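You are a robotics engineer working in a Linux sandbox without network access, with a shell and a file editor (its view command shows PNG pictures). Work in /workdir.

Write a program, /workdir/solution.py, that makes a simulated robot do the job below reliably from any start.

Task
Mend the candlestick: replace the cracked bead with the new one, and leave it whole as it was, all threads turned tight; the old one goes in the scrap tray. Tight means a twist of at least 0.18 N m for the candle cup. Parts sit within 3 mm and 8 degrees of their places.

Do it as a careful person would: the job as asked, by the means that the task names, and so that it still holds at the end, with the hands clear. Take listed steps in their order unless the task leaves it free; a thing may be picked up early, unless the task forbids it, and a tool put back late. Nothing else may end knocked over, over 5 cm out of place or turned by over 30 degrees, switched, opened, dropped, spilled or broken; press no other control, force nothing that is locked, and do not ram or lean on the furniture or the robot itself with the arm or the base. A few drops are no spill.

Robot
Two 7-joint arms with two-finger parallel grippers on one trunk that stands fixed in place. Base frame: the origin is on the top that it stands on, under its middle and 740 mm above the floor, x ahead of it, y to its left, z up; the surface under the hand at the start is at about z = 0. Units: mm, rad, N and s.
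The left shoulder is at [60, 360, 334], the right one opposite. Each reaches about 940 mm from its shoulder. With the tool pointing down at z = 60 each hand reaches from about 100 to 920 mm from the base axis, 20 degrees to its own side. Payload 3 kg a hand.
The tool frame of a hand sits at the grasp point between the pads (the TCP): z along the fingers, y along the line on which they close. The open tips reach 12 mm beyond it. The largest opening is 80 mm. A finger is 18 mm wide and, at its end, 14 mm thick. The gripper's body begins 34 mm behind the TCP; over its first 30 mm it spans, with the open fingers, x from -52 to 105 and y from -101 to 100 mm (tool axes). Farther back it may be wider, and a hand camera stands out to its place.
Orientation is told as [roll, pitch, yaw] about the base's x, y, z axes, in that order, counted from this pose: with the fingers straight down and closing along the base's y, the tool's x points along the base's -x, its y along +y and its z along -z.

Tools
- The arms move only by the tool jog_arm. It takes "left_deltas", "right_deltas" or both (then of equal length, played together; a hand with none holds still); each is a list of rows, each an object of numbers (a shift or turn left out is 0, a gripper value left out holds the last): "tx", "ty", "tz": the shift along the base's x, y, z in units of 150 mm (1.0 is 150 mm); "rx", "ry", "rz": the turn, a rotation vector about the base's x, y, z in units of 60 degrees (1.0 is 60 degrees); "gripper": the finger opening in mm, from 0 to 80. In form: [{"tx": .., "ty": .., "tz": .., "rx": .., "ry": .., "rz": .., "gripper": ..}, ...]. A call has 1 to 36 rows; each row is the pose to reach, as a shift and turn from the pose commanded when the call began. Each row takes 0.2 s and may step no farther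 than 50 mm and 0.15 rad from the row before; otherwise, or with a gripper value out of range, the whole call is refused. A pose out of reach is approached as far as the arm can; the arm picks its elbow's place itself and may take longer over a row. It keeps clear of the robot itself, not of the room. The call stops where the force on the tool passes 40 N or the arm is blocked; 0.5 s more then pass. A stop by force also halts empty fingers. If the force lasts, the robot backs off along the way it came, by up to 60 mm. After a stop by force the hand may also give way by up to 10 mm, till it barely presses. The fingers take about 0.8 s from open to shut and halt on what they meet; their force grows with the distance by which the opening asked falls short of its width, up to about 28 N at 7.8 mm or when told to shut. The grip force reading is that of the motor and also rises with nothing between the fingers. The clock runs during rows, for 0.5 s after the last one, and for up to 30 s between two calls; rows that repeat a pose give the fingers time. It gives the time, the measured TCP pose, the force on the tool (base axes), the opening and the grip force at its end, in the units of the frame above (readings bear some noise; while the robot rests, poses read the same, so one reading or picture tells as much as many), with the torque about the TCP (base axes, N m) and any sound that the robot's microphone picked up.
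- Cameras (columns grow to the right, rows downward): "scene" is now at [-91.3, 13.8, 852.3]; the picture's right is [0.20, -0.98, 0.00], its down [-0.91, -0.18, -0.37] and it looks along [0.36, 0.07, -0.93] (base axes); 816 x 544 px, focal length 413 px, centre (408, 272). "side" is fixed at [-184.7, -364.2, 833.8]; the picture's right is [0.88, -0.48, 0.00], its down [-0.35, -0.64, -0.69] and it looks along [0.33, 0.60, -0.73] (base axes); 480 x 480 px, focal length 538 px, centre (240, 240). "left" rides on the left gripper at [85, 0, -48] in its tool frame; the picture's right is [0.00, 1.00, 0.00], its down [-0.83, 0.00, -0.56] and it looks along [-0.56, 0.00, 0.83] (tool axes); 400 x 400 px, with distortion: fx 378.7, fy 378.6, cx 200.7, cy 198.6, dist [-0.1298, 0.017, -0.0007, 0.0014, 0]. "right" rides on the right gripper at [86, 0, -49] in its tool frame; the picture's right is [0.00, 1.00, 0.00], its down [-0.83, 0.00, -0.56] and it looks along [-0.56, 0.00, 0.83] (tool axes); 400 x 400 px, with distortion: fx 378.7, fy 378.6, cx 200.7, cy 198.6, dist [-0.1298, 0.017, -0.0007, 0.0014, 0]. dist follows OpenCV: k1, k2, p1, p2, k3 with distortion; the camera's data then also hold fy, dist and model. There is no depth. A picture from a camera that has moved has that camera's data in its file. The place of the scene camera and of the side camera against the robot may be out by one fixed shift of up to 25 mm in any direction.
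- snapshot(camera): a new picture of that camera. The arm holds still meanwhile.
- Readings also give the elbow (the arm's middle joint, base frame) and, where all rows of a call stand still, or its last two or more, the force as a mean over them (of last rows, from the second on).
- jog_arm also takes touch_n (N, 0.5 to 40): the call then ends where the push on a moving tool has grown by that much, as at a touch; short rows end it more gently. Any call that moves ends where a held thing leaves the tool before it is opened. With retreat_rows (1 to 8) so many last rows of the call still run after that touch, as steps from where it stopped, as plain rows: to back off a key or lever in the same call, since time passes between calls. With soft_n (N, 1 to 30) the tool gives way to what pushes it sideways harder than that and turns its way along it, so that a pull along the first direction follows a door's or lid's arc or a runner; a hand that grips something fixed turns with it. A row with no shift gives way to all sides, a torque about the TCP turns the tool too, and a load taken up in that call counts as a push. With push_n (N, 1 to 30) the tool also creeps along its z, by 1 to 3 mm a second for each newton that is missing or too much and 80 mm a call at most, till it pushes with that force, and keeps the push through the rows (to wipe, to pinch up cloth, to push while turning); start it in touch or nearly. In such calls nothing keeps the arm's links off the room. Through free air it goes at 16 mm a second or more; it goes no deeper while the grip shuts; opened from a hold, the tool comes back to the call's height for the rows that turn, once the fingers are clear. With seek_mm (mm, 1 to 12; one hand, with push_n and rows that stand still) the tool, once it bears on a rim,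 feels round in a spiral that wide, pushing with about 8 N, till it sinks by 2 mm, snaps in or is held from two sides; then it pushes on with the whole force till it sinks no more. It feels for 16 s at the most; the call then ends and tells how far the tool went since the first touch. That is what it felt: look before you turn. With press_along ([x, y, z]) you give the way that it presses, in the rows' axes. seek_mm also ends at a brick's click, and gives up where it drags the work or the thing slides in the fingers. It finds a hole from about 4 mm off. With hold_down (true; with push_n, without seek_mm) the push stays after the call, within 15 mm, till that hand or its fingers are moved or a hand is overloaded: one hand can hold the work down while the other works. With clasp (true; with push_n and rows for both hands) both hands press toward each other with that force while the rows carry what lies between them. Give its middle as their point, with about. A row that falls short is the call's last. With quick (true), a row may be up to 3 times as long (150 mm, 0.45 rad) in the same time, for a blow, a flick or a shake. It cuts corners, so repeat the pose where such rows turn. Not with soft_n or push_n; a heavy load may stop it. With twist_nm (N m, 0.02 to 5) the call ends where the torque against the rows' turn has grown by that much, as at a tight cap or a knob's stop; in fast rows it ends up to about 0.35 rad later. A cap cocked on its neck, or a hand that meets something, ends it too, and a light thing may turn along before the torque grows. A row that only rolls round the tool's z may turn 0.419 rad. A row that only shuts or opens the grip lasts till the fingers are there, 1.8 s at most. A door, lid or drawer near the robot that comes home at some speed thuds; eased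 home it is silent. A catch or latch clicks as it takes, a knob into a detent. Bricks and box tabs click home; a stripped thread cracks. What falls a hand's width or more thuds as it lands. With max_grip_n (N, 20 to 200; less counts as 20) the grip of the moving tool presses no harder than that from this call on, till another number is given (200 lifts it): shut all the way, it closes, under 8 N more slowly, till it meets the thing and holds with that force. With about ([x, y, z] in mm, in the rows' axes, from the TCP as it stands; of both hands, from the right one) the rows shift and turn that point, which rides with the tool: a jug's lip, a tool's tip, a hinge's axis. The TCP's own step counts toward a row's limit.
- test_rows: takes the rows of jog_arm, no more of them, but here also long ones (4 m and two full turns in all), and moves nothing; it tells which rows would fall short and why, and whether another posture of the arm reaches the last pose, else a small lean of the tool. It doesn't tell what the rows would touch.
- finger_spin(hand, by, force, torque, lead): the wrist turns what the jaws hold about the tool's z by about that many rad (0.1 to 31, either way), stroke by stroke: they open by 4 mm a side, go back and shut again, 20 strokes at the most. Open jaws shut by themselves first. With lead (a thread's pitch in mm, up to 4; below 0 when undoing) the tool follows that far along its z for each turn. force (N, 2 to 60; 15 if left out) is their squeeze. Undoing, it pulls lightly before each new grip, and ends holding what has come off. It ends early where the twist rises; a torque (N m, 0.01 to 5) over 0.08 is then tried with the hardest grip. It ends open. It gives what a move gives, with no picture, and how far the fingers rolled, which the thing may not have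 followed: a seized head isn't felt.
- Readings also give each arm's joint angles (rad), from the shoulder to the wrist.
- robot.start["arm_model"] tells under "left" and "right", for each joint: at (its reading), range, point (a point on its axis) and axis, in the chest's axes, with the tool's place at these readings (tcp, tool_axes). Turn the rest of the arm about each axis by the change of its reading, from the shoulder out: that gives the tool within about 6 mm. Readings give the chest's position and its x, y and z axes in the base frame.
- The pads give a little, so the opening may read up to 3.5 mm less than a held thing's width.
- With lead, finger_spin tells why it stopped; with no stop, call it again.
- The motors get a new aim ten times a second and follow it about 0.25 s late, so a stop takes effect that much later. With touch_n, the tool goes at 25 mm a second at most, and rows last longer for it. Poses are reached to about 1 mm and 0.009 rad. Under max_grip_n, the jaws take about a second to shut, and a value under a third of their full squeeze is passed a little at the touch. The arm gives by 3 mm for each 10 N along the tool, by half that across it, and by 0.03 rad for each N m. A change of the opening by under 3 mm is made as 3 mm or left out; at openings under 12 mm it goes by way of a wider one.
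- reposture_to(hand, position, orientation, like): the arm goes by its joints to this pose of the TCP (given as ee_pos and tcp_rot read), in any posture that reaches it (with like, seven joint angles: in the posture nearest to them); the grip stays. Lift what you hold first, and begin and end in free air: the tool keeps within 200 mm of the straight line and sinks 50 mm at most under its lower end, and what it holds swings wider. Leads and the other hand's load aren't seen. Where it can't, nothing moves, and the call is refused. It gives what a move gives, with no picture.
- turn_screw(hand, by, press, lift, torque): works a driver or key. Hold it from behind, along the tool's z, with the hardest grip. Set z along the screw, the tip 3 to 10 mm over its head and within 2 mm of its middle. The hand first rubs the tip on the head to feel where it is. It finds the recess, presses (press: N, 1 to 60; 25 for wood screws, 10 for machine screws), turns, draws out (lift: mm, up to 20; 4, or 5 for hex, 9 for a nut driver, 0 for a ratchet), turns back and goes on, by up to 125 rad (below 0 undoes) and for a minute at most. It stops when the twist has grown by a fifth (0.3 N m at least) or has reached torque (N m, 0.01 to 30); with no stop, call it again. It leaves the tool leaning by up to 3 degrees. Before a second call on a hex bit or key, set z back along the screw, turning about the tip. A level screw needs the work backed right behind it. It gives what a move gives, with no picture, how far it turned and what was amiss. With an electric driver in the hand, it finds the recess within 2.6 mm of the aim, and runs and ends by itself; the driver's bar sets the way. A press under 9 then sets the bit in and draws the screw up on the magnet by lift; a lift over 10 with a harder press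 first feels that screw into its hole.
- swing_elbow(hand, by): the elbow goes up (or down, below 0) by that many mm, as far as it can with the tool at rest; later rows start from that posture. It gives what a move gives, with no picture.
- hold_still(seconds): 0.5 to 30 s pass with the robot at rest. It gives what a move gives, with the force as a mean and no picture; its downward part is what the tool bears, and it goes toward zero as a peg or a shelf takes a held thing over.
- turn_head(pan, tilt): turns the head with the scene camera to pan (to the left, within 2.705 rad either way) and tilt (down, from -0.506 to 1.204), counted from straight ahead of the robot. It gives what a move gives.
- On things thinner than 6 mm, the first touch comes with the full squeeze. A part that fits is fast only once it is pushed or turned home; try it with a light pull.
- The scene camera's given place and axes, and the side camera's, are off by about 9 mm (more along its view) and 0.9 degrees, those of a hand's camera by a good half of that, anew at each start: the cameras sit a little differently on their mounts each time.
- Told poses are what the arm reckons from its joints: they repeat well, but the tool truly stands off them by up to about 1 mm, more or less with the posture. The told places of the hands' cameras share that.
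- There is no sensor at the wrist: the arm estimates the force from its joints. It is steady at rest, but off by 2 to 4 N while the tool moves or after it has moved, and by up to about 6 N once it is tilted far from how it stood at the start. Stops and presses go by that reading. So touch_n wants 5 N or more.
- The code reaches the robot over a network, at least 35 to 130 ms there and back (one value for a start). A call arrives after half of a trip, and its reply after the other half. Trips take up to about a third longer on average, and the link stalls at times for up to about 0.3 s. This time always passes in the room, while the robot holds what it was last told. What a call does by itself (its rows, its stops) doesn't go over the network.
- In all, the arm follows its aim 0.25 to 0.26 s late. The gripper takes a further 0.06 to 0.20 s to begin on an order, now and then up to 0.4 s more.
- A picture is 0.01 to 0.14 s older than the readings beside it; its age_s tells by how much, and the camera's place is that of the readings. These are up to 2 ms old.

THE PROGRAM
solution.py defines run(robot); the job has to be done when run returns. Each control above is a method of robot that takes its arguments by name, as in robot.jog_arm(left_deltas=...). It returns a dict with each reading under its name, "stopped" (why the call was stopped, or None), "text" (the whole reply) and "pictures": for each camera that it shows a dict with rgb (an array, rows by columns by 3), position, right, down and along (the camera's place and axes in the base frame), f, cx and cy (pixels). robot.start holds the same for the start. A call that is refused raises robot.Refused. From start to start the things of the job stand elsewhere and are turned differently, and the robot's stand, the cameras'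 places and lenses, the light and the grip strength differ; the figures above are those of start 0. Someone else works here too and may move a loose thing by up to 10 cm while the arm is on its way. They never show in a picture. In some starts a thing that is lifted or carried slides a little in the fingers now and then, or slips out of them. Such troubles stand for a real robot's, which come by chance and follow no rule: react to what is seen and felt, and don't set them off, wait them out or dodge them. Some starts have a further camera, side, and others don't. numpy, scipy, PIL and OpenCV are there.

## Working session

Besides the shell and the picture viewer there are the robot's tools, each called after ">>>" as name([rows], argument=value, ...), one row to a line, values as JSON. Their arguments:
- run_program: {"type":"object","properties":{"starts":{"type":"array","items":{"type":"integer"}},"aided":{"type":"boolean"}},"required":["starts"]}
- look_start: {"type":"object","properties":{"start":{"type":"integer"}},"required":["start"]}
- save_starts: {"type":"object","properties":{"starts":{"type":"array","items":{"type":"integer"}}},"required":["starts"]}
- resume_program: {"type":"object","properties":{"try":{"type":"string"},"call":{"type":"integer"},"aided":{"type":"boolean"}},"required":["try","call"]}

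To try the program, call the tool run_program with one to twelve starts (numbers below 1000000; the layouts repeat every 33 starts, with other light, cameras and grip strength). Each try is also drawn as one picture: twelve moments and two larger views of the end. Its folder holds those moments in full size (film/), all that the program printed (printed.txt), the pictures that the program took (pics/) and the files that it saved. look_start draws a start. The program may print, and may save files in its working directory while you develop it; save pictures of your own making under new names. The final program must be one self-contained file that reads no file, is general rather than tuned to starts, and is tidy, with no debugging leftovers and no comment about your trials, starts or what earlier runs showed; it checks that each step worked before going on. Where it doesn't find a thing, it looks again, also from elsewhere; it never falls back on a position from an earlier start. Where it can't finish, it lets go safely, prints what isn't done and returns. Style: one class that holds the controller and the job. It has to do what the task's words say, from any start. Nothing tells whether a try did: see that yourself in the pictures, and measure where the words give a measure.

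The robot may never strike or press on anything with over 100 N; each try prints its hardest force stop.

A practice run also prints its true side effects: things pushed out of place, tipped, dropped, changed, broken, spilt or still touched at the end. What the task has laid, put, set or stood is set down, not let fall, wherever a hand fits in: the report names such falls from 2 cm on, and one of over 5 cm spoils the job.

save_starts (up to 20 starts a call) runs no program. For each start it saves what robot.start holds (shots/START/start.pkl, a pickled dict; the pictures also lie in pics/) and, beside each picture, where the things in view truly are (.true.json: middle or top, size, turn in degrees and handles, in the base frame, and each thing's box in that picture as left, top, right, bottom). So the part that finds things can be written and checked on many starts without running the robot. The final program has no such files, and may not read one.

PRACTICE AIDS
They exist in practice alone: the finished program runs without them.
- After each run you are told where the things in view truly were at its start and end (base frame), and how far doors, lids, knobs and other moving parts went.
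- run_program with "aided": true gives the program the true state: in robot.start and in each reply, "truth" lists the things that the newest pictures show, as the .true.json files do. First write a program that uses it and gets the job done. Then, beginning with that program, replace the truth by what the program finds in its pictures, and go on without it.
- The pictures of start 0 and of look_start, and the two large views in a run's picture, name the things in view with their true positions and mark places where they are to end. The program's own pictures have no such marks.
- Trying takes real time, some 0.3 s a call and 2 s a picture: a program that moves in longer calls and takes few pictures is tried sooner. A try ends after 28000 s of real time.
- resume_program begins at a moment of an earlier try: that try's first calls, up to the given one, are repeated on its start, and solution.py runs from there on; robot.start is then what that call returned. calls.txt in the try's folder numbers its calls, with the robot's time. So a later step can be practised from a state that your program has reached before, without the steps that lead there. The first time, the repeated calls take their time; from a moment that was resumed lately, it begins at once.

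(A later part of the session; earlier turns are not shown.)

View /workdir/runs/072_start239/film.png

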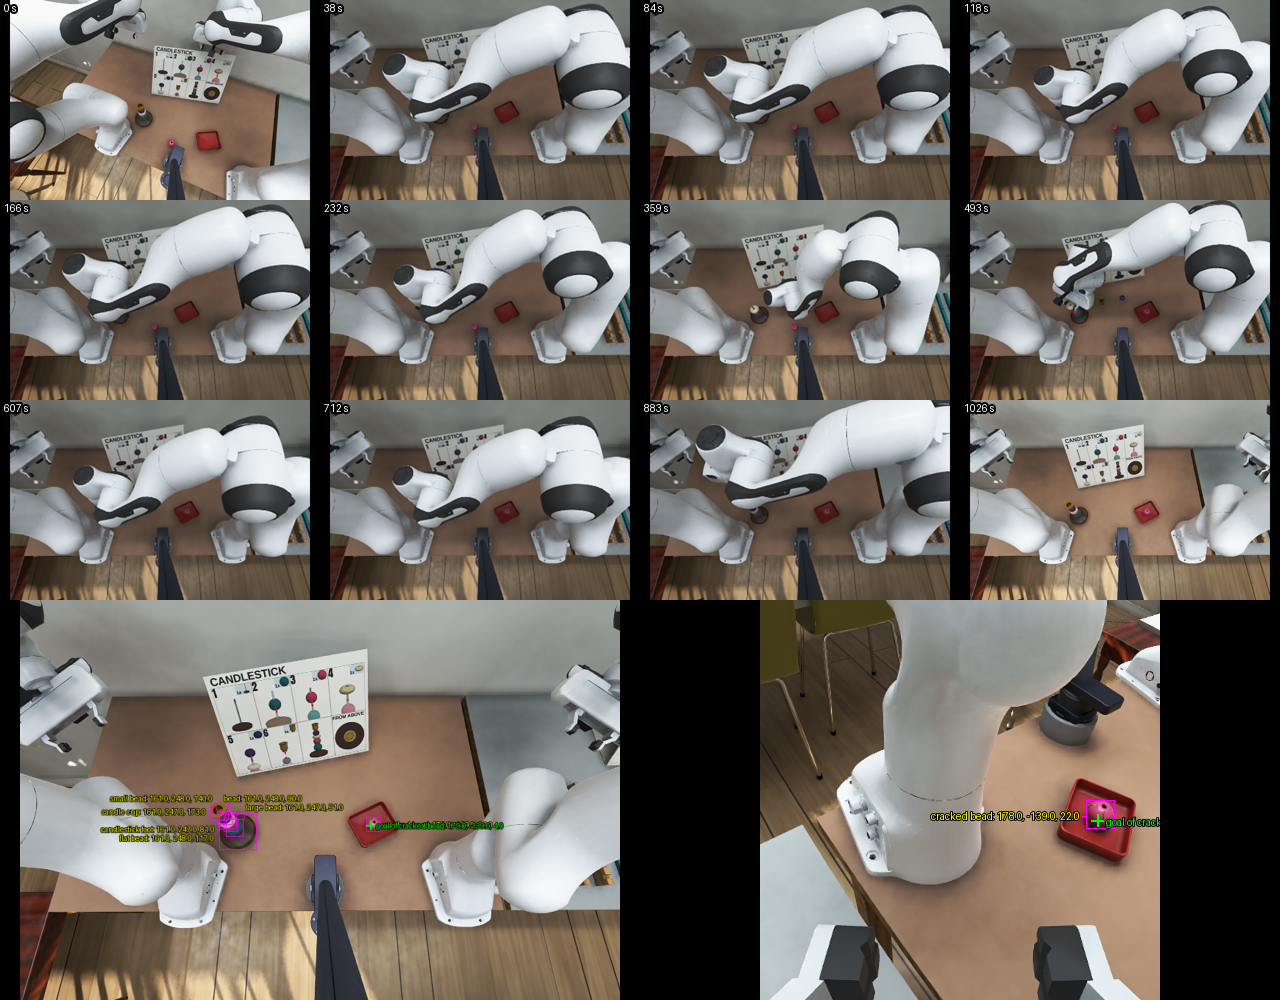

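```bash
cd /workdir; ls runs/072_start239 runs/072_start241; sed -n 420,900p solution.py
```

```text
runs/072_start239:
calls.txt
film
film.png
pics
printed.txt
solution.py

runs/072_start241:
calls.txt
film
film.png
pics
printed.txt
solution.py
            paths = [trees[0][i] + trees[1][j][::-1] for i, j in zip(near[joined], far[joined])]
            if paths:
                return self.shorten(min(paths, key=self.length), clear)
            old = [len(tree) for tree in trees]
            for tree, known in zip(trees, tips):
                tree += [tree[stem] + [tip] for stem, tip in self.sprouts(known, clear)]
        return []

    def sprouts(self, known, clear, count=16):
        """Random postures, mostly with the hand higher, that can be reached from known ones: (which, posture)."""
        places, turns = (values[:, 6] for values in self.chain(known))
        weights = np.exp(places[:, 2].clip(0, 330) / 300)
        stems = self.rng.choice(len(known), count, p=weights / weights.sum())
        shifts = self.rng.normal(0, 40, (count, 3)) + 60 * UP * (places[stems, 2:] < 300)
        aims = self.follow(known[stems], places[stems] + shifts, turns[stems])
        aims += self.rng.normal(0, 0.7, (count, 7)) * self.rng.uniform(size=(count, 1)) ** 2 / EFFORT
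        aims = aims.clip(self.limits[:, 0] + 0.2, self.limits[:, 1] - 0.2)
        return [(stem, known[stem] + (1 if share == 1 else 0.8 * share) * (aim - known[stem]))
                for stem, aim, share in zip(stems, aims, self.advance(known[stems], aims, clear)) if share > 0.3]

    @staticmethod
    def length(path):
        return np.linalg.norm(np.diff(path, axis=0) * EFFORT, axis=1).sum()

    def shorten(self, path, clear):
        """Cut the corners of a path of postures and draw it taut; gives it without its first."""
        kept = path[:1]
        while len(path) > 1:
            reached = self.advance(path[0], np.array(path[1:]), clear) == 1
            path = path[1 + np.flatnonzero(reached).max(initial=0):]
            kept.append(path[0])
        for k in [*range(1, len(kept) - 1)] * 4:
            before, via, after = kept[k - 1:k + 2]
            options = via + ((before + after) / 2 - via) * self.rng.uniform(-0.6, 1.2, (8, 7)).clip(0, 1)
            for end in (before, after):
                options = options[self.advance(end, options, clear) == 1]
            kept[k] = min([via, *options], key=lambda option: self.length([before, option, after]))
        return kept[1:]

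    # ------------------------------------------------------------------ moves

    def reading(self, name, hand=None):
        return np.array(self.now[f"{hand or self.hand}_{name}"], float)

    def joints(self, hand=None):
        return self.reading("joint angles", hand)

    def pose(self):
        return self.reading("ee_pos"), Rotation.from_euler("xyz", self.reading("tcp_rot")).as_matrix() @ DOWN

    def origin(self):
        """The pose from which rows count: the one last commanded, unless the tool didn't get there."""
        place, turn = self.pose()
        return self.commanded if np.linalg.norm(self.commanded[0] - place) < 2 else (place, turn)

    def jog(self, rows, **limits):
        """Play rows of (shift, turn vector); tells why the call was stopped, if it was."""
        keys, (place, turn) = ("tx", "ty", "tz", "rx", "ry", "rz"), self.origin()
        deltas = [dict(zip(keys, map(float, (*(shift / 150), *(twist * 3 / math.pi))))) for shift, twist in rows]
        self.now = self.robot.jog_arm(**{self.hand + "_deltas": deltas}, **limits)
        shift, twist = rows[-1]
        aimed = place + shift, Rotation.from_rotvec(twist).as_matrix() @ turn
        self.commanded = self.pose() if self.now["stopped"] else aimed
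        return self.now["stopped"]

    def slide(self, place, turn=None, step=25.0, **limits):
        """Move the tool along a straight line, by step mm a row."""
        here, axes = self.origin()
        twist = np.zeros(3) if turn is None else Rotation.from_matrix(turn @ axes.T).as_rotvec()
        count = min(36, math.ceil(max(np.linalg.norm(place - here) / step, np.linalg.norm(twist) / 0.12, 1)))
        return self.jog([((place - here) * t, twist * t) for t in np.arange(1, count + 1) / count], **limits)

    def reach(self, place, turn, step=25.0, **limits):
        """Slide to a pose; tells whether the tool got there."""
        for _ in range(2):
            if self.slide(place, turn, step, **limits):
                break
            if np.linalg.norm(place - self.pose()[0]) < 2:
                return True
        return False

    def roll(self, angle, step, pause=0, **limits):
        """Turn the upright tool about its own axis, anticlockwise as seen from above."""
        count = math.ceil(abs(angle) / step)
        twist = -angle * self.pose()[1][:, 2]
        return self.jog([(np.zeros(3), twist * max(k, 0) / count) for k in range(1 - pause, count + 1)], **limits)

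    def grip(self, opening):
        self.now = self.robot.jog_arm(**{self.hand + "_deltas": [{"gripper": float(opening)}]})

    def back_away(self):
        """Shift the tool a little, to where the arm has the most room."""
        place, turn = self.pose()
        places = place + np.r_[self.ring(30, 0, 8), self.ring(21, 21, 8), [30 * UP]]
        joints = self.follow(np.tile(self.joints(), (len(places), 1)), places, turn)
        room = self.rooms(joints, self.obstacles()).min(-1) - 100 * (self.slack(joints) < 0)
        self.slide(places[room.argmax()], step=10)

    def shun(self, joints):
        """Remember a posture that brought trouble, so that others are preferred."""
        self.awkward[self.hand] = np.r_[self.awkward[self.hand], [joints]]

    def hop(self, joints):
        """Go by the joints to a nearby posture; tells whether the robot would."""
        place, turn = (values[6] for values in self.chain(joints))
        try:
            self.now = self.robot.reposture_to(hand=self.hand, position=place.tolist(), like=joints.tolist(),
                                               orientation=Rotation.from_matrix(turn @ DOWN).as_euler("xyz").tolist())
        except self.robot.Refused:
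            return False
        self.commanded = place, turn
        self.check(not self.now["stopped"], f"the arm was stopped on its way: {self.now['stopped']}")
        return True

    def travel(self, goal):
        """Take the arm to a posture, planning anew where it refuses a hop or strays; tells whether it got there."""
        barred = []
        for _ in range(5):
            path = [self.joints(), *self.route(goal, barred)]
            hops = [joints for here, via in zip(path, path[1:])
                    for joints in np.linspace(here, via, 2 + int(abs((via - here) * EFFORT).max() / 0.9))[1:]]
            for joints in hops:
                if not self.hop(joints):
                    barred.append((self.joints() + joints) / 2)
                    self.back_away()
                    break
                if joints is hops[-1]:
                    return abs(self.chain(self.joints())[0] - self.chain(goal)[0]).max() < 30
                if abs(self.joints() - joints).max() > 0.15:
                    break
            if not hops:
                self.back_away()
            if not hops or len(barred) > 2:
                break
        return False

    def enter(self, ways):
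        """Travel to the start of the best way that can be got to, and give its row."""
        tried = []
        for _, row, joints in ways:
            if len(tried) < 6 and all(abs(joints - other).max() > 0.4 for other in tried):
                if self.travel(joints):
                    self.entered = [joints]
                    return row
                tried.append(joints)
                self.shun(joints)
        raise LookupError(f"the {self.hand} arm has no clear way there")

    @staticmethod
    def check(condition, trouble):
        if not condition:
            raise RuntimeError(trouble)

    def stand_by(self):
        """Hold the hand high at its own side, the narrow side of the shoulder toward the candlestick."""
        facing = 0.0
        if self.stick is not None:
            x, y, _ = self.stick - SHOULDER[self.hand]
            facing = math.atan2(y * SENSE[self.hand][0], x)
        self.enter((0, 0, REST + share * facing * SWIVEL) for share in (1, 0.6, 0))

    # ------------------------------------------------------------------ pictures

    @staticmethod
    def frame(axis):
        """The shortest turn that takes the vertical to axis."""
        pivot = np.cross(UP, axis) + [1e-9, 0, 0]
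        angle = math.atan2(np.linalg.norm(pivot), axis[2])
        return Rotation.from_rotvec(pivot / np.linalg.norm(pivot) * angle).as_matrix()

    @staticmethod
    def ring(radius, height, count=16):
        angles = np.arange(count) * 2 * np.pi / count
        return np.stack([radius * np.cos(angles), radius * np.sin(angles), np.full(count, height)], 1)

    @staticmethod
    def grid(centre, radius, step):
        """A column of level points around centre."""
        ticks = np.arange(-radius, radius + step / 2, step)
        return centre + np.stack(np.meshgrid(ticks, ticks, [0]), -1).reshape(-1, 1, 3)

    def view(self, camera=None):
        """Take a picture and prepare it for the search of colours and edges."""
        camera = camera or self.hand
        view = dict(self.robot.snapshot(camera=camera)["pictures"][camera], camera=camera, likeness={})
        view["axes"] = np.array([view["right"], view["down"], view["along"]], float).T
        view["rgb"] = np.asarray(view["rgb"], np.float32)
        soft = cv2.GaussianBlur(view["rgb"], (0, 0), 1.0) + 6
        view["light"] = soft.mean(2)
        chroma = np.log(soft[..., [0, 2]] / soft[..., 1:2])
        if camera not in self.cast:
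            self.learn_cast(camera, self.sample(chroma, self.project(view, self.grid(MIDDLE, 170, 8)))[:, 0])
        view["chroma"] = (chroma - self.cast.get(camera, 0)).astype(np.float32)
        view["blinds"] = []
        if camera in HANDS:
            (place, turn), gap = self.pose(), self.reading("opening") / 2
            finger = np.array([(x, gap + y, z) for x in (-11, 11) for y, z in ((0, 13), (16, 13), (0, -34), (30, -34))])
            view["blinds"] = [place + (finger * [1, side, 1]) @ turn.T for side in (-1, 1)]
        return view

    def learn_cast(self, camera, colours):
        """Tell a camera's colour cast from colours that are mostly the table's; zeros stand for those unseen."""
        table, colours = TABLE_COLOUR, colours[colours.any(1)]
        for spread in (0.3, 0.12, 0.12):
            alike = colours[np.linalg.norm(colours - table, axis=1) < spread]
            if len(alike) < 150:
                return
            table = np.median(alike, 0)
        self.cast[camera] = table - TABLE_COLOUR

    def likeness(self, view, name):
        """How much each pixel looks like the colour of a thing, from 0 to 1."""
        if name == "dark":
            return np.log(view["light"]) / -0.45
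        if name == "ground":
            return np.maximum(self.likeness(view, "table"), self.likeness(view, "tray"))
        if name not in view["likeness"]:
            a, b, spread = (np.array(value, np.float32) for value in COLOURS[name])
            along = ((view["chroma"] - a) @ (b - a) / ((b - a) @ (b - a))).clip(0, 1)
            off = view["chroma"] - a - along[..., None] * (b - a)
            view["likeness"][name] = np.exp(-(off ** 2).sum(2) / (2 * spread ** 2))
        return view["likeness"][name]

    def eye(self, view):
        """A camera's place and axes, with what has been learnt about its mount."""
        mount = self.mount[view["camera"]]
        return view["position"] + view["axes"] @ mount[:3], view["axes"] @ Rotation.from_rotvec(mount[3:]).as_matrix()

    def project(self, view, points):
        """The pixels at which a picture shows points."""
        place, axes = self.eye(view)
        local = (points - place) @ axes
        x, y = (np.clip(local[..., k] / local[..., 2].clip(10, None), -1.3, 1.3) for k in (0, 1))
        k1, k2, p1, p2, k3 = view.get("dist", (0, 0, 0, 0, 0))
        r = x * x + y * y
        gain = 1 + r * (k1 + r * (k2 + r * k3))
        x, y = x * gain + 2 * p1 * x * y + p2 * (r + 2 * x * x), y * gain + p1 * (r + 2 * y * y) + 2 * p2 * x * y
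        return np.stack([view["f"] * x + view["cx"], view.get("fy", view["f"]) * y + view["cy"]], -1)

    def ahead(self, view, points):
        """Which points lie in front of the camera."""
        place, axes = self.eye(view)
        return (points - place) @ axes[:, 2] > 20

    @staticmethod
    def sample(image, pixels):
        """An image's values at a table of pixels; zero outside."""
        return cv2.remap(image, pixels.astype(np.float32), None, cv2.INTER_LINEAR)

    def stack_bodies(self, place, stack):
        """The candlestick with these parts on it, as (name, middle, axes) for each body."""
        bodies = [("foot", place, np.eye(3))] + [(name, place + PARTS[name]["seat"] * UP, np.eye(3)) for name in stack]
        return bodies + ([] if "cup" in stack else [("rod " + stack[-1], place, np.eye(3))])

    @staticmethod
    def pieces(name):
        """The convex pieces of a body; "rod" with a part's name is the bare rod above that part."""
        if not name.startswith("rod"):
            return SHAPES[name]
        under = PARTS[name.split()[1]]
        return [[(3, under["seat"] + under["height"] / 2), (3, ROD_TOP - 0.8), (2.2, ROD_TOP)]]

    def outlines(self, view, bodies, others=()):
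        """The visible outlines of bodies, which others may hide, and a mask of all that they cover.

        Each outline is (index of the body, points in its frame, normals in the picture, colour inside).
        """
        eye = self.eye(view)[0]
        solids = [(np.linalg.norm(middle + axes[:, 2] * np.mean(piece, 0)[1] - eye), index, piece)
                  for index, (name, middle, axes) in enumerate([*bodies, *others]) if self.ahead(view, middle)
                  for piece in self.pieces(name)]
        solids += [(0, None, blind) for blind in view["blinds"]]
        covered = np.zeros(view["light"].shape, np.uint8)
        found = []

        def add(index, loop, colour, low=-np.inf, high=np.inf):
            pixels = self.project(view, middle + loop @ axes.T)
            length = np.r_[0, np.linalg.norm(np.roll(pixels, -1, 0) - pixels, axis=1).clip(1e-6).cumsum()]
            steps = np.linspace(0, length[-1], int(np.clip(length[-1] / 5, 16, 90)), endpoint=False)
            points, before, after = (
                np.stack([np.interp(steps + d, length[:-1], c, period=length[-1]) for c in loop.T], 1)
                for d in (0, -1.5, 1.5))
            at, before, after = (self.project(view, middle + p @ axes.T) for p in (points, before, after))
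            normals = (after - before)[:, ::-1] * [1, -1]
            normals *= np.sign(((at - at.mean(0)) * normals).sum()) / (np.linalg.norm(normals, axis=1)[:, None] + 1e-9)
            seen = ((at > 2) & (at < np.array(covered.shape[::-1]) - 3)).all(1)
            seen &= (self.sample(covered, at[None])[0] == 0) & (points[:, 2] > low + 0.1) & (points[:, 2] < high - 0.1)
            if seen.any():
                found.append((index, points[seen], normals[seen], colour))

        for _, index, piece in sorted(solids, key=first):
            if index is None:
                hull = cv2.convexHull(self.project(view, piece).astype(np.float32))[:, 0]
            else:
                name, middle, axes = [*bodies, *others][index]
                surface = np.concatenate([self.ring(radius, height, 64) for radius, height in piece])
                pixels = self.project(view, middle + surface @ axes.T).astype(np.float32)
                corners = cv2.convexHull(pixels, returnPoints=False)[:, 0]
                hull = pixels[corners]
                lowest, last = piece == self.pieces(name)[0], piece == self.pieces(name)[-1]
                joints = -np.inf if lowest else piece[0][1], np.inf if last else piece[-1][1]
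                if index < len(bodies) and np.ptp(hull, axis=0).min() > 1:
                    colour = name if name in COLOURS else "dark" if name == "foot" else None
                    add(index, surface[corners], colour, *joints)
                    for radius, height, inside, steep in RINGS.get(name.split()[0], ()) * last:
                        sight = (eye - middle) @ axes - height * UP
                        if sight[2] * np.sign(height) > steep * np.linalg.norm(sight):
                            add(index, self.ring(radius, height, 64), inside)
            cv2.fillConvexPoly(covered, hull.round().astype(np.int32), 255)
            cv2.polylines(covered, [hull.round().astype(np.int32)], True, 255, 3)
        return found, covered

    def edges(self, view, pixels, normals, colour, reach):
        """The best edge within reach of each pixel along its normal: how far out, and whether it is clear."""
        steps = np.arange(-reach - 4, reach + 4.01, 0.5)
        rays = pixels[:, None] + steps[:, None] * normals[:, None]
        aside = normals[:, None, ::-1] * [1, -1]
        profile = np.mean([self.sample(view["rgb"], rays + aside * d) for d in (-1.2, 0, 1.2)], 0)
        profile = 255 * (profile / 255) ** 2
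        slope = profile[:, 7:-5] - profile[:, 5:-7] + 0.6 * (profile[:, 8:-4] - profile[:, 4:-8])
        strength = np.linalg.norm(slope, axis=2)
        merit = strength / (2 * profile[:, 6:-6].mean(2) + 25) * np.exp(-0.3 * (steps[6:-6] / reach) ** 2)
        if colour in ("dark", "bright"):
            merit *= (slope.sum(2) > 0) == (colour == "dark")
        elif colour:
            like = self.sample(self.likeness(view, colour), rays)
            merit *= (0.35 + like[:, :-12]) * (1.2 - like[:, 12:])
        inside = ((rays > 1) & (rays < np.array(view["light"].shape[::-1]) - 2)).all(2)
        merit *= inside[:, 4:-8] & inside[:, 8:-4]
        peaks = (strength[:, 1:-1] >= strength[:, :-2]) & (strength[:, 1:-1] > strength[:, 2:])
        rows, best = np.arange(len(pixels)), (merit[:, 1:-1] * peaks).argmax(1) + 1
        a, b, c = (strength[rows, best + d] for d in (-1, 0, 1))
        offset = steps[best + 6] + 0.25 * (c - a) / np.maximum(2 * b - a - c, 1e-6)
        return offset, peaks[rows, best - 1] & (merit[rows, best] > 0.05)

    def fit(self, views, build, spread, reaches=(7, 4, 2.5), others=()):
        """Fit the bodies that build(values) gives to the edges in views.

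        spread tells how far each value may lie from zero. Gives the values, for each body the share
        of its outline that was found in its place, and a merit by which to compare fits.
        """
        values = np.zeros(len(spread))
        for reach in reaches:
            bodies, marks = build(values), []
            for view in views:
                for index, points, normals, colour in self.outlines(view, bodies, others)[0]:
                    pixels = self.project(view, bodies[index][1] + points @ bodies[index][2].T)
                    offset, clear = self.edges(view, pixels, normals, colour, reach)
                    marks.append((view, index, points, normals, (pixels * normals).sum(1) + offset, clear))

            def misses(values):
                bodies = build(values)
                return [(self.project(view, bodies[index][1] + points @ bodies[index][2].T) * normals).sum(1) - edge
                        for view, index, points, normals, edge, _ in marks]

            def errors(values):
                off = np.concatenate([[]] + [miss[mark[-1]] for miss, mark in zip(misses(values), marks)])
                scale = reach / 4
                return np.r_[np.sign(off) * scale * np.sqrt(np.log1p((off / scale) ** 2)), values / spread]

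            values = least_squares(errors, values, x_scale=spread, max_nfev=15).x
        sought, found = np.zeros((2, len(build(values))))
        for miss, mark in zip(misses(values), marks):
            sought[mark[1]] += len(miss)
            found[mark[1]] += (mark[-1] & (abs(miss) < 1.4)).sum()
        return values, found / sought.clip(8), (found - 0.4 * sought).sum()

    def bodies(self, but=None):
        """The candlestick, the loose parts and the held one as they are known, except but."""
        found = [(name, centre, self.frame(axis)) for name, (centre, axis) in self.loose.items() if name != but]
        if self.stick is not None and but != "stick":
            found += self.stack_bodies(self.stick, self.stack)
        if self.held and but != self.held[0]:
            (name, centre, axis), (place, turn) = self.held, self.pose()
            found.append((name, place + turn @ centre, self.frame(turn @ axis)))
        return found

    def probes(self, name):
        """Sets of a colour, points about a thing's place that show it, and points that don't."""
        ring = self.ring
        if name == "stick":
            radius, height, seat = itemgetter("radius", "height", "seat")(PARTS[self.stack[-1]])
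            return [("dark", ring(45, 17), ring(60, 0)), ("table", ring(62, 0), ring(10, 51)),
                    (self.stack[-1], ring(0.75 * radius, seat + 0.3 * height), ring(40, seat))]
        if name == "tray":
            edge = ring(2, 0, 24) + [0, 0, 1]
            edge[:, :2] /= abs(edge[:, :2]).max(1, keepdims=True)
            inner, outer = (edge * [TRAY[0] + d, TRAY[1] + d, 18] for d in (-6, 8))
            return [("tray", inner, outer), ("table", outer, inner)]
        if name == "leaflet":
            length, depth, height = LEAFLET
            edge = [(u, 0) for u in np.linspace(-1, 1, 12)] + [(u, v) for u in (-1, 1) for v in (0.1, 0.2, 0.3, 0.4)]
            inner = np.array([(u * (length - 9), depth * (v - 0.96), height * (v + 0.04)) for u, v in edge])
            outer = np.array([(u * (length + 12), depth * (v - 1) - (0 if v else 12), height * v) for u, v in edge])
            return [("paper", inner, outer), ("table", outer, inner)]
        radius = PARTS[name]["radius"]
        inner, outer = np.r_[ring(0.72 * radius, 0, 12), ring(0.45 * radius, 0, 6)], ring(34, 0)
        return [(name, inner, outer), ("ground", outer, inner)]

    def locate(self, view, name, centre, radius):
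        """Search a picture for a thing within radius of centre: its rough place, yaw and score."""
        free = (self.outlines(view, [], self.bodies(name))[1] == 0).astype(np.float32)
        if name in PARTS and self.leaflet is not None:
            ticks = np.linspace(-1, 1, 15)
            tent = np.array([(u, v, 1 - abs(v)) for u in ticks for v in ticks]) * LEAFLET
            tent = tent @ self.spin(2, self.leaflet[2]).T + [*self.leaflet[:2], 0]
            pixels = self.project(view, tent[self.ahead(view, tent)])
            if len(pixels):
                cv2.fillConvexPoly(free, cv2.convexHull(pixels.round().astype(np.int32)), 0)
        probes = [(np.dstack([self.likeness(view, colour) * free, free]), *sides)
                  for colour, *sides in self.probes(name)]
        yaws = {"tray": YAWS[:12], "leaflet": np.arange(-8, 9) * 0.08 - np.pi / 2}.get(name, np.zeros(1))
        step = {"tray": 9, "leaflet": 12}.get(name, max(3, radius / 80))
        for fine in (False, True):
            places, scores = self.grid(centre, radius, step), []
            for yaw in yaws:
                score = np.ones(len(places))
                if name == "tray" and self.tray is not None:
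                    score -= 0.3 * math.sin(yaw - self.tray[2]) ** 2
                for thing, blank in self.blanks:
                    score *= (thing != name) | (np.linalg.norm(places[:, 0, :2] - blank[:2], axis=1) > 25)
                for image, *sides in probes:
                    inner, outer = (self.sample(image, self.project(view, places + side @ self.spin(2, yaw).T)).mean(1)
                                    for side in sides)
                    contrast = inner[:, 0] / (inner[:, 1] + 1e-6) - outer[:, 0] / (outer[:, 1] + 1e-6)
                    in_view = np.minimum(inner[:, 1], outer[:, 1])
                    score = score * contrast.clip(0, 1.2) * (2.5 * in_view - 0.5).clip(0, 1)
                scores.append(score ** (1 / len(probes)))
            scores = np.array(scores)
            row, best = np.unravel_index(scores.argmax(), scores.shape)
            if fine:
                weight = (scores - 0.95 * scores.max()).clip(0) + 1e-12
                return weight.sum(0) @ places[:, 0] / weight.sum(), weight.sum(1) @ yaws / weight.sum(), scores.max()
            centre, radius, step = places[best, 0], 2 * step, step / 4
            yaws = yaws[row] + (np.arange(-4, 5) * (yaws[1] - yaws[0]) / 4 if len(yaws) > 1 else np.zeros(1))

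    # ------------------------------------------------------------------ finding things

    def watch(self, target, distance, lean, extra=0.0):
        """Take a picture of target with the hand's camera, from the side that is easiest."""
        turns = self.aim(YAWS, lean)
        places = target - turns @ (LENS + distance * SIGHT)
        ways = self.ways(places[:, None], turns[:, None], extra=extra)
        row = self.enter(way for way in ways if self.rooms(way[2], self.obstacles()).min() > 15)
        return self.view(), YAWS[row]

    def notice(self, view, name, centre=MIDDLE, radius=420, least=0.5):
        """Note where a picture shows a thing; tells whether it does."""
        height = PARTS[name]["height"] / 2 if name in PARTS else 0
        place, yaw, score = self.locate(view, name, np.array([*centre[:2], height]), radius)
        if score < least:
            return False
        if name in PARTS:
            self.loose[name] = place, UP
        else:
            setattr(self, name, place if name == "stick" else (*place[:2], yaw))
        return True

    def survey(self):
        """Get both arms out of the way and look over the table from the head."""
        for self.hand in HANDS:
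            self.stand_by()
        self.now = self.robot.turn_head(pan=0.0, tilt=1.2)
        self.overview = self.view("scene")
        self.notice(self.overview, "leaflet", *LEAFLET_SITE)
        self.lost = [name for name in ("stick", "tray", "new") if not self.notice(self.overview, name)]
        self.surveyed = self.stick
        if self.stick is not None:
            self.take_over(min(HANDS, key=self.handicap))

    def handicap(self, hand):
        """What it costs an arm to work at the candlestick."""
        self.hand = hand
        turns = self.aim(YAWS, PARTS["cracked"]["lean"])
        paths = self.paths(np.tile(self.stick + PARTS["cracked"]["seat"] * UP, (len(YAWS), 1)), turns, 100)
        ways = self.strokes(np.pi)[0], self.ways(paths, turns[:, None], "cracked", 60)
        return sum(way[0][0] if way else 50 for way in ways) + self.stick[1] * SHOULDER[hand][1] / 40000

    def take_over(self, hand):
        """Go on with this hand, the other standing by."""
        self.swap = False
```

```bash
cd /workdir; sed -n 900,1250p solution.py
```

```text
        self.swap = False
        self.hand = HANDS[1 - HANDS.index(hand)]
        self.stand_by()
        self.hand = hand

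    def lookouts(self):
        """Pictures in which to search, from more and more places."""
        yield self.view()
        self.stand_by()
        yield self.view("scene")
        for x, y in ((90, 0), (250, -180), (250, 180), (60, 190), (60, -190), (330, 0), (300, 400), (300, -400)):
            try:
                yield self.watch(np.array([x, y, 0.0]), 380, 0.7)[0]
            except LookupError:
                continue

    def search(self, name):
        """Find a thing that isn't where it was thought to be."""
        if not self.on_rod(name) and not any(self.notice(view, name, MIDDLE, 480) for view in self.lookouts()):
            self.blanks = []
            self.troubles += 5
            raise RuntimeError(f"can't find {NAMES[name]}")
        self.lost.remove(name)

    def miss(self, name, place):
        """Give a thing up for lost, as it isn't at place."""
        self.loose.pop(name, None)
        self.lost.insert(0, name)
        self.blanks.append((name, place))
        raise RuntimeError(f"{NAMES[name]} isn't where it was")

    def doubt(self, but):
        """Have the other loose things looked for again, as one of them may have been moved into the way."""
        self.lost += [name for name in (*self.loose, "tray") if name not in (but, "cracked", *self.lost)]

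    def on_rod(self, name):
        """Look whether a lost part has dropped onto the rod."""
        next_up = [part for order in (FOUND, MENDED) for part in order[len(self.stack):][:1]]
        if self.stick is None or name in self.loose or name not in next_up:
            return False
        return self.joins_stack(self.watch(self.stick + 110 * UP, 220, 0.0)[0], name)

    def fit_stick(self, views, stack, reaches, mount=False):
        """Fit the candlestick, its parts with their play on the rod, and if asked the camera's mount."""
        guess = self.mount[self.hand]

        def build(values):
            if mount:
                self.mount[self.hand] = guess + values[-6:]
            bodies = self.stack_bodies(self.stick + [*values[:2], 0], stack)
            for k, name in enumerate(stack):
                play = [*values[3 + 2 * k:5 + 2 * k], values[2] * (name == "cup")]
                bodies[k + 1] = name, bodies[k + 1][1] + play, np.eye(3)
            return bodies

        spread = [10, 10, 3] + [0.4, 0.4] * len(stack) + [5, 5, 7, 0.006, 0.006, 0.006] * mount
        values, support, _ = self.fit(views, build, np.array(spread), reaches, self.bodies("stick"))
        return build(values), support

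    def sees_through(self, view, middle):
        """Whether the colour of the part under the top one shows where that one's middle should be."""
        if len(self.stack) < 2:
            return False
        top = PARTS[self.stack[-1]]
        pixels = self.project(view, middle + self.ring(0.6 * top["radius"], 0.3 * top["height"]))[None]
        under, own = (self.sample(self.likeness(view, name), pixels).mean() for name in self.stack[-2:])
        return under > own

    def top_part(self, view):
        """Measure the candlestick; gives the middle of its top part, or None where that doesn't show."""
        for again in (False, True):
            if again and not self.notice(view, "stick", self.stick, 130):
                break
            bodies, support = self.fit_stick([view], self.stack, (14, 7, 4, 2.5))
            middle = bodies[len(self.stack)][1]
            if min(support[len(self.stack)], np.sort(support)[-2]) > 0.45 and not self.sees_through(view, middle):
                self.stick = bodies[0][1]
                return middle
        return None

    def sight_stick(self, view):
        """The middle of the candlestick's top part; gives the candlestick up for lost if it doesn't show."""
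        middle = self.top_part(view)
        return self.miss("stick", self.stick) if middle is None else middle

    def joins_stack(self, view, name):
        """Count a part as being on the rod if a picture shows it there; tells whether it does."""
        self.stack.append(name)
        if self.top_part(view) is None:
            self.stack.pop()
        return name in self.stack

    def calibrate(self):
        """Learn how the hand's camera sits from several views of the candlestick, and right the survey."""
        views, yaws = [], []
        for height, distance, lean in ((120, 235, 0.0), (135, 200, 0.0), (150, 180, 0.6), (160, 150, 0.0)):
            alike = sum(np.maximum(np.cos(YAWS - yaw) + 0.4, 0) for yaw in yaws) if lean == 0 else 0
            try:
                view, yaw = self.watch(self.stick + height * UP, distance, lean, 3 * alike)
            except LookupError:
                continue
            if not views and not self.notice(view, "stick", self.stick, 130):
                self.miss("stick", self.stick)
            views.append(view)
            yaws += [yaw] * (lean == 0)
        if len(views) < 3:
            raise LookupError(f"the {self.hand} arm has too few views of the candlestick")
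        for _ in range(3):
            bodies, support = self.fit_stick(views, self.stack, (24, 14, 8, 4, 2.5), mount=True)
            self.stick = bodies[0][1]
        if min(np.median(support), support[len(self.stack)]) < 0.6:
            self.mount[self.hand] = np.zeros(6)
            raise RuntimeError("the views of the candlestick don't agree")
        if not self.calibrated and self.surveyed is not None and np.linalg.norm(self.stick - self.surveyed) < 55:
            self.mount["scene"][:3] = (self.stick - self.surveyed) @ self.overview["axes"]
            self.notice(self.overview, "leaflet", *LEAFLET_SITE)
            for name in {"tray", "new"} - set(self.lost):
                self.notice(self.overview, name)
        self.calibrated.add(self.hand)

    def resting(self, name, place, axis):
        """The middle of a part that lies at place with its axis so, on the table or in the tray."""
        level = (np.concatenate(SHAPES[name]) @ [math.hypot(*axis[:2]), -axis[2]]).max()
        return np.array([*place[:2], level + TRAY[3] * self.in_tray(place)])

    def in_tray(self, place, margin=0):
        if self.tray is None:
            return False
        local = (place[:2] - self.tray[:2]) @ self.spin(2, self.tray[2])[:2, :2]
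        return bool((abs(local) < np.array(TRAY[:2]) - margin).all())

    def bore_shade(self, view, name, middle, axis):
        """How much darker than the bead around it the bore's nearer opening looks; zero where it can't be seen."""
        sight = self.eye(view)[0] - middle
        if name == "cup" or abs(axis @ sight) < 0.4 * np.linalg.norm(sight):
            return 0
        end = PARTS[name]["height"] / 2 * np.sign(axis @ sight)
        rings = np.stack([self.ring(2, end), self.ring(7, end)]) @ self.frame(axis).T
        bore, around = self.sample(view["light"], self.project(view, middle + rings))
        return np.clip(1 - np.median(bore) / np.median(around), 0, 0.6) if around.all() else 0

    def sight_loose(self, view, name):
        """Measure where a loose part lies and how; gives its middle and its axis."""
        known, (x, y, z) = self.loose[name]
        if not self.notice(view, name, known, 130, 0.35):
            self.miss(name, known)
        place, others = self.loose[name][0], self.bodies(name)
        blob = np.float32(self.likeness(view, name) * (self.outlines(view, [], others)[1] == 0) > 0.5)
        for _ in range(3):
            places = self.grid(place, 27, 1.5)
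            place = np.average(places[:, 0], 0, self.sample(blob, self.project(view, places))[:, 0] + 1e-3)

        def attempt(shift, yaw, tilt, give):
            def build(values):
                axis = self.spin(2, yaw + values[3]) @ self.spin(1, tilt + values[4]) @ UP
                return [(name, self.resting(name, place + shift, axis) + values[:3], self.frame(axis))]

            values, support, merit = self.fit([view], build, np.array([8, 8, 0.5, 0.3, give]), (16, 9, 5, 2.5), others)
            _, centre, axes = build(values)[0]
            ray = centre - self.eye(view)[0]
            merit += 25 * self.bore_shade(view, name, centre, axes[:, 2])
            return merit, support[0], centre - values[2] * ray / ray[2], axes[:, 2]

        best = max((attempt(shift, 0, 0, 1e-4) for shift in (0 * UP, *self.ring(5, 0, 5))), key=first)
        if best[1] < 0.8 or z < 0.98:
            tilts, give = CUP_TILTS if name == "cup" else BEAD_TILTS
            starts = [(known - place, math.atan2(y, x), math.atan2(math.hypot(x, y), z))]
            starts += [(0, yaw, tilt) for yaw in YAWS[::2] for tilt in tilts]
            tilted = max((attempt(*start, give) for start in starts), key=first)
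            best = tilted if tilted[0] > best[0] + 5 * (z > 0.98) and tilted[3][2] < 0.98 else best
        if best[1] < 0.45:
            self.miss(name, place)
        self.loose[name] = best[2:]
        return best[2:]

    def sight_held(self, view):
        """Measure how the held part sits between the fingers; tells whether it could be made out.

        A part in line with the fingers is seen from the side, which tells little about its distance from the
        camera, so it is taken to slide along them only.
        """
        (name, centre, axis), (place, turn) = self.held, self.pose()
        view, play = dict(view, blinds=[]), (0.06, 1, 2) if axis[2] < -0.97 else (0.8, 1, 0.8)

        def attempt(sag, tilt):
            def posed(values):
                return centre + values[:3] - sag * UP @ turn, Rotation.from_rotvec([*values[3:], 0]).apply(axis)

            def build(values):
                middle, along = posed(values)
                return [(name, place + turn @ middle, self.frame(turn @ along))]

            values, support, merit = self.fit([view], build, np.array([*play, tilt / 10, tilt]), (12, 6, 3, 2.5))
            return merit, support[0], *posed(values)

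        best = attempt(0, 1e-4)
        for tilt, margin in ((1e-4, 6), (0.15, 8)):
            other = max((attempt(sag, tilt) for sag in (-3, 0, 3, 6, 10)), key=first)
            if other[0] > best[0] + margin and (tilt < 0.1 or other[3] @ axis < math.cos(0.07)):
                best = other
        if best[1] > 0.5:
            self.held = name, *best[2:]
        return best[1] > 0.5

    # ------------------------------------------------------------------ handling the parts

    @staticmethod
    def paths(places, turns, rise=0):
        """For each pose, the tool's path in along its own axis and then straight up by rise."""
        back = turns[:, :, 2] * BACK_OFF
        ups = [places + height * UP for height in np.linspace(0, rise, 4)[1:] if rise]
        return np.stack([places - back, places - back / 2, places, *ups], 1)

    @staticmethod
    def finger_drop(name, turns):
        """How far the lowest corner of the fingers lies under the TCP when they stand around a part."""
        spread = PARTS[name]["width"] / 2 + 22
        return 9 * abs(turns[..., 2, 0]) + spread * abs(turns[..., 2, 1]) - 12 * turns[..., 2, 2]

    def grasp(self, name, centre, turns):
        """Where the TCP goes to take a part, high enough for the fingers to clear the table."""
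        places = centre - turns @ PARTS[name]["hold"]
        lowest = TRAY[3] * self.in_tray(centre) + self.finger_drop(name, turns) + 1.3
        places[..., 2] = np.maximum(places[..., 2], lowest)
        return places

    def holding(self):
        return self.reading("opening") > 10

    def snug(self):
        """Whether the fingers stand as far apart as the held part is wide."""
        return -5 < self.reading("opening") - self.width < 1.5

    def seize(self, name, centre, axis, turn):
        """Go in from the look-out pose and shut the fingers on a part."""
        place = self.grasp(name, centre, turn)
        self.width = PARTS[name]["height" if name == "cup" and abs(axis @ turn[:, 1]) > 0.7 else "width"]
        self.grip(self.width + 16)
        self.slide(place - (BACK_OFF - 8) * turn[:, 2], turn)
        if self.reach(place, turn, 6, touch_n=10):
            self.grip(0)
            here, axes = self.pose()
            self.held = name, (centre - here) @ axes * [1, 0, 1], axis @ axes
            self.gauged = self.reading("opening")
            if self.snug():
                return
        elif name in self.loose:
            self.doubt(name)
        self.let_go()
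        raise RuntimeError(f"the fingers missed {NAMES[name]}")

    def let_go(self):
        """Open the fingers and draw them back along their own line."""
        self.grip(self.width + 14)
        self.held = None
        place, turn = self.pose()
        self.slide(place - BACK_OFF * turn[:, 2], step=15)

    def take_bead(self, name):
        """Lift the top bead off the rod."""
        part = PARTS[name]
        planned, turns = self.stick + part["seat"] * UP, self.aim(YAWS, part["lean"])
        rise = ROD_TOP + 12 + part["height"] / 2 - part["seat"]
        paths = self.paths(self.grasp(name, planned, turns), turns, rise)
        turn = turns[self.enter(self.ways(paths, turns[:, None], name, part["width"] + 16))]
        centre = self.sight_stick(self.view())
        if np.linalg.norm(centre - planned) > 6:
            return
        self.seize(name, centre, UP, turn)
        self.stack.pop()
        self.check(not self.slide(self.pose()[0] + rise * UP, turn, 7), f"{NAMES[name]} didn't come off cleanly")

    def upper(self, name, along):
        """A part's axis in the tool frame; of a bead's two ends, the one that is easier to turn up."""
        easiest = UP @ self.aim(0, np.mean(TABLE_LEANS))
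        return along if name == "cup" else np.where((along @ easiest)[..., None] < 0, -along, along)

    def grasps(self, name, yaws, tips, by):
        """Tool axes, tipped sideways by tips, that take a loose part by its width or height, and the ways to them."""
        part, (centre, axis) = PARTS[name], self.loose[name]
        leant = self.spin(0, np.array(tips)[:, None]) @ self.aim(0, LEANS)
        turns = (self.spin(2, yaws + math.atan2(axis[1], axis[0]))[:, None, None] @ leant).reshape(-1, 3, 3)
        places, along = self.grasp(name, centre, turns), self.upper(name, axis @ turns)
        askew = np.arccos((along @ (UP @ self.aim(0, part["lean"]))).clip(-1, 1))
        lean = np.arctan2(along[:, 0], -along[:, 2])
        costs = 12 * askew + 10 * (askew > part["askew"] - 0.03) + 40 * abs(lean - lean.clip(*TABLE_LEANS))
        costs += 40 * (abs(along[:, 1]) - 0.2).clip(0)
        on_pads = (abs(np.einsum("ni,nij->nj", centre - places, turns)) < PADS).all(1)
        across = abs(along[:, 1])
        keep = on_pads & (across > 0.97 if by == "height" else across < (0.15 + max(tips) if name == "cup" else 0.75))
        turns, paths = turns[keep], self.paths(places[keep], turns[keep])
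        return turns, self.ways(paths, turns[:, None], name, part[by] + 16, costs[keep])

    def pick(self, name, make_room=True):
        """Take up a loose part, as nearly as can be in the way that the rod needs, or a neighbour that hems it in."""
        (planned, axis), turns, ways = self.loose[name], None, []
        choices = [(YAWS, [0.0], "width"), (np.r_[YAWS, YAWS + YAWS[1] / 2], TIPS, "width")]
        for worn, choice in enumerate(choices + [(YAWS[[6, 18]], TIPS, "height")] * (name == "cup")):
            if not ways or self.akin(ways[0][2][None], self.awkward[self.hand]) > worn:
                others = self.grasps(name, *choice)
                turns, ways = others if others[1] else (turns, ways)
        if not ways and np.linalg.norm(self.sight_loose(self.watch(planned, 220, 0.7)[0], name)[0] - planned) > 2:
            return
        for other, (centre, _) in self.loose.items():
            hems = other != name and np.linalg.norm(centre - planned) < 100 and not self.in_tray(centre)
            if not ways and make_room and hems:
                self.shunned += [planned, centre]
                self.pick(other, False)
                return
        turn = turns[self.enter(ways)]
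        centre, seen = self.sight_loose(self.view(), name)
        if np.linalg.norm(centre - planned) > 6:
            return
        if (seen @ axis if name == "cup" else abs(seen @ axis)) < 0.97:
            self.shun(self.joints())
            return
        self.seize(name, centre, turn @ self.upper(name, seen @ turn), turn)
        del self.loose[name]
        if not self.fit_for_rod():
            self.shunned.append(centre)
        stopped = self.slide(self.pose()[0] - BACK_OFF * turn[:, 2], step=12)
        self.check(not stopped, f"{NAMES[name]} didn't come up cleanly")

    def uprights(self, yaws):
        """Tool axes that hold the part upright."""
        axis = self.held[2]
        level = self.aim(0, math.atan2(axis[0], -axis[2]))
        return self.spin(2, yaws) @ self.frame(level @ axis).T @ level

    def landing(self, spot, turn):
        """Where the TCP stands when the held part rests at spot."""
        name, centre, axis = self.held
        place = self.resting(name, spot, turn @ axis) - turn @ centre
        place[2] = max(place[2], TRAY[3] * self.in_tray(spot) + self.finger_drop(name, turn) + 1.3)
        return place

    def carry(self, spots, costs):
        """Bring the held part over the best of some spots, as upright as can be; gives that spot and the tool's axes.

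        A cup that can't be stood up is laid with its mouth toward the hand, from where the next grasp can do it.
        """
        (name, _, axis), yaws = self.held, YAWS[::2] if len(spots) > 3 else YAWS
        tilts = np.arccos((self.aim(0, LEANS) @ axis)[:, 2].clip(-1, 1))
        leans = LEANS[np.argsort(np.where((name == "cup") & (tilts > 0.4), 1 + abs(tilts - 1.9), tilts))]
        for turns in (self.uprights(yaws), *self.aim(yaws, leans[:, None])):
            places = np.array([self.landing(spot, turn) for spot in spots for turn in turns])
            turns, extra = np.tile(turns, (len(spots), 1, 1)), np.repeat(costs, len(yaws))
            ways = self.ways(self.paths(places, turns), turns[:, None], None, self.width + 14, extra)
            if ways:
                break
        row = self.enter(ways)
```

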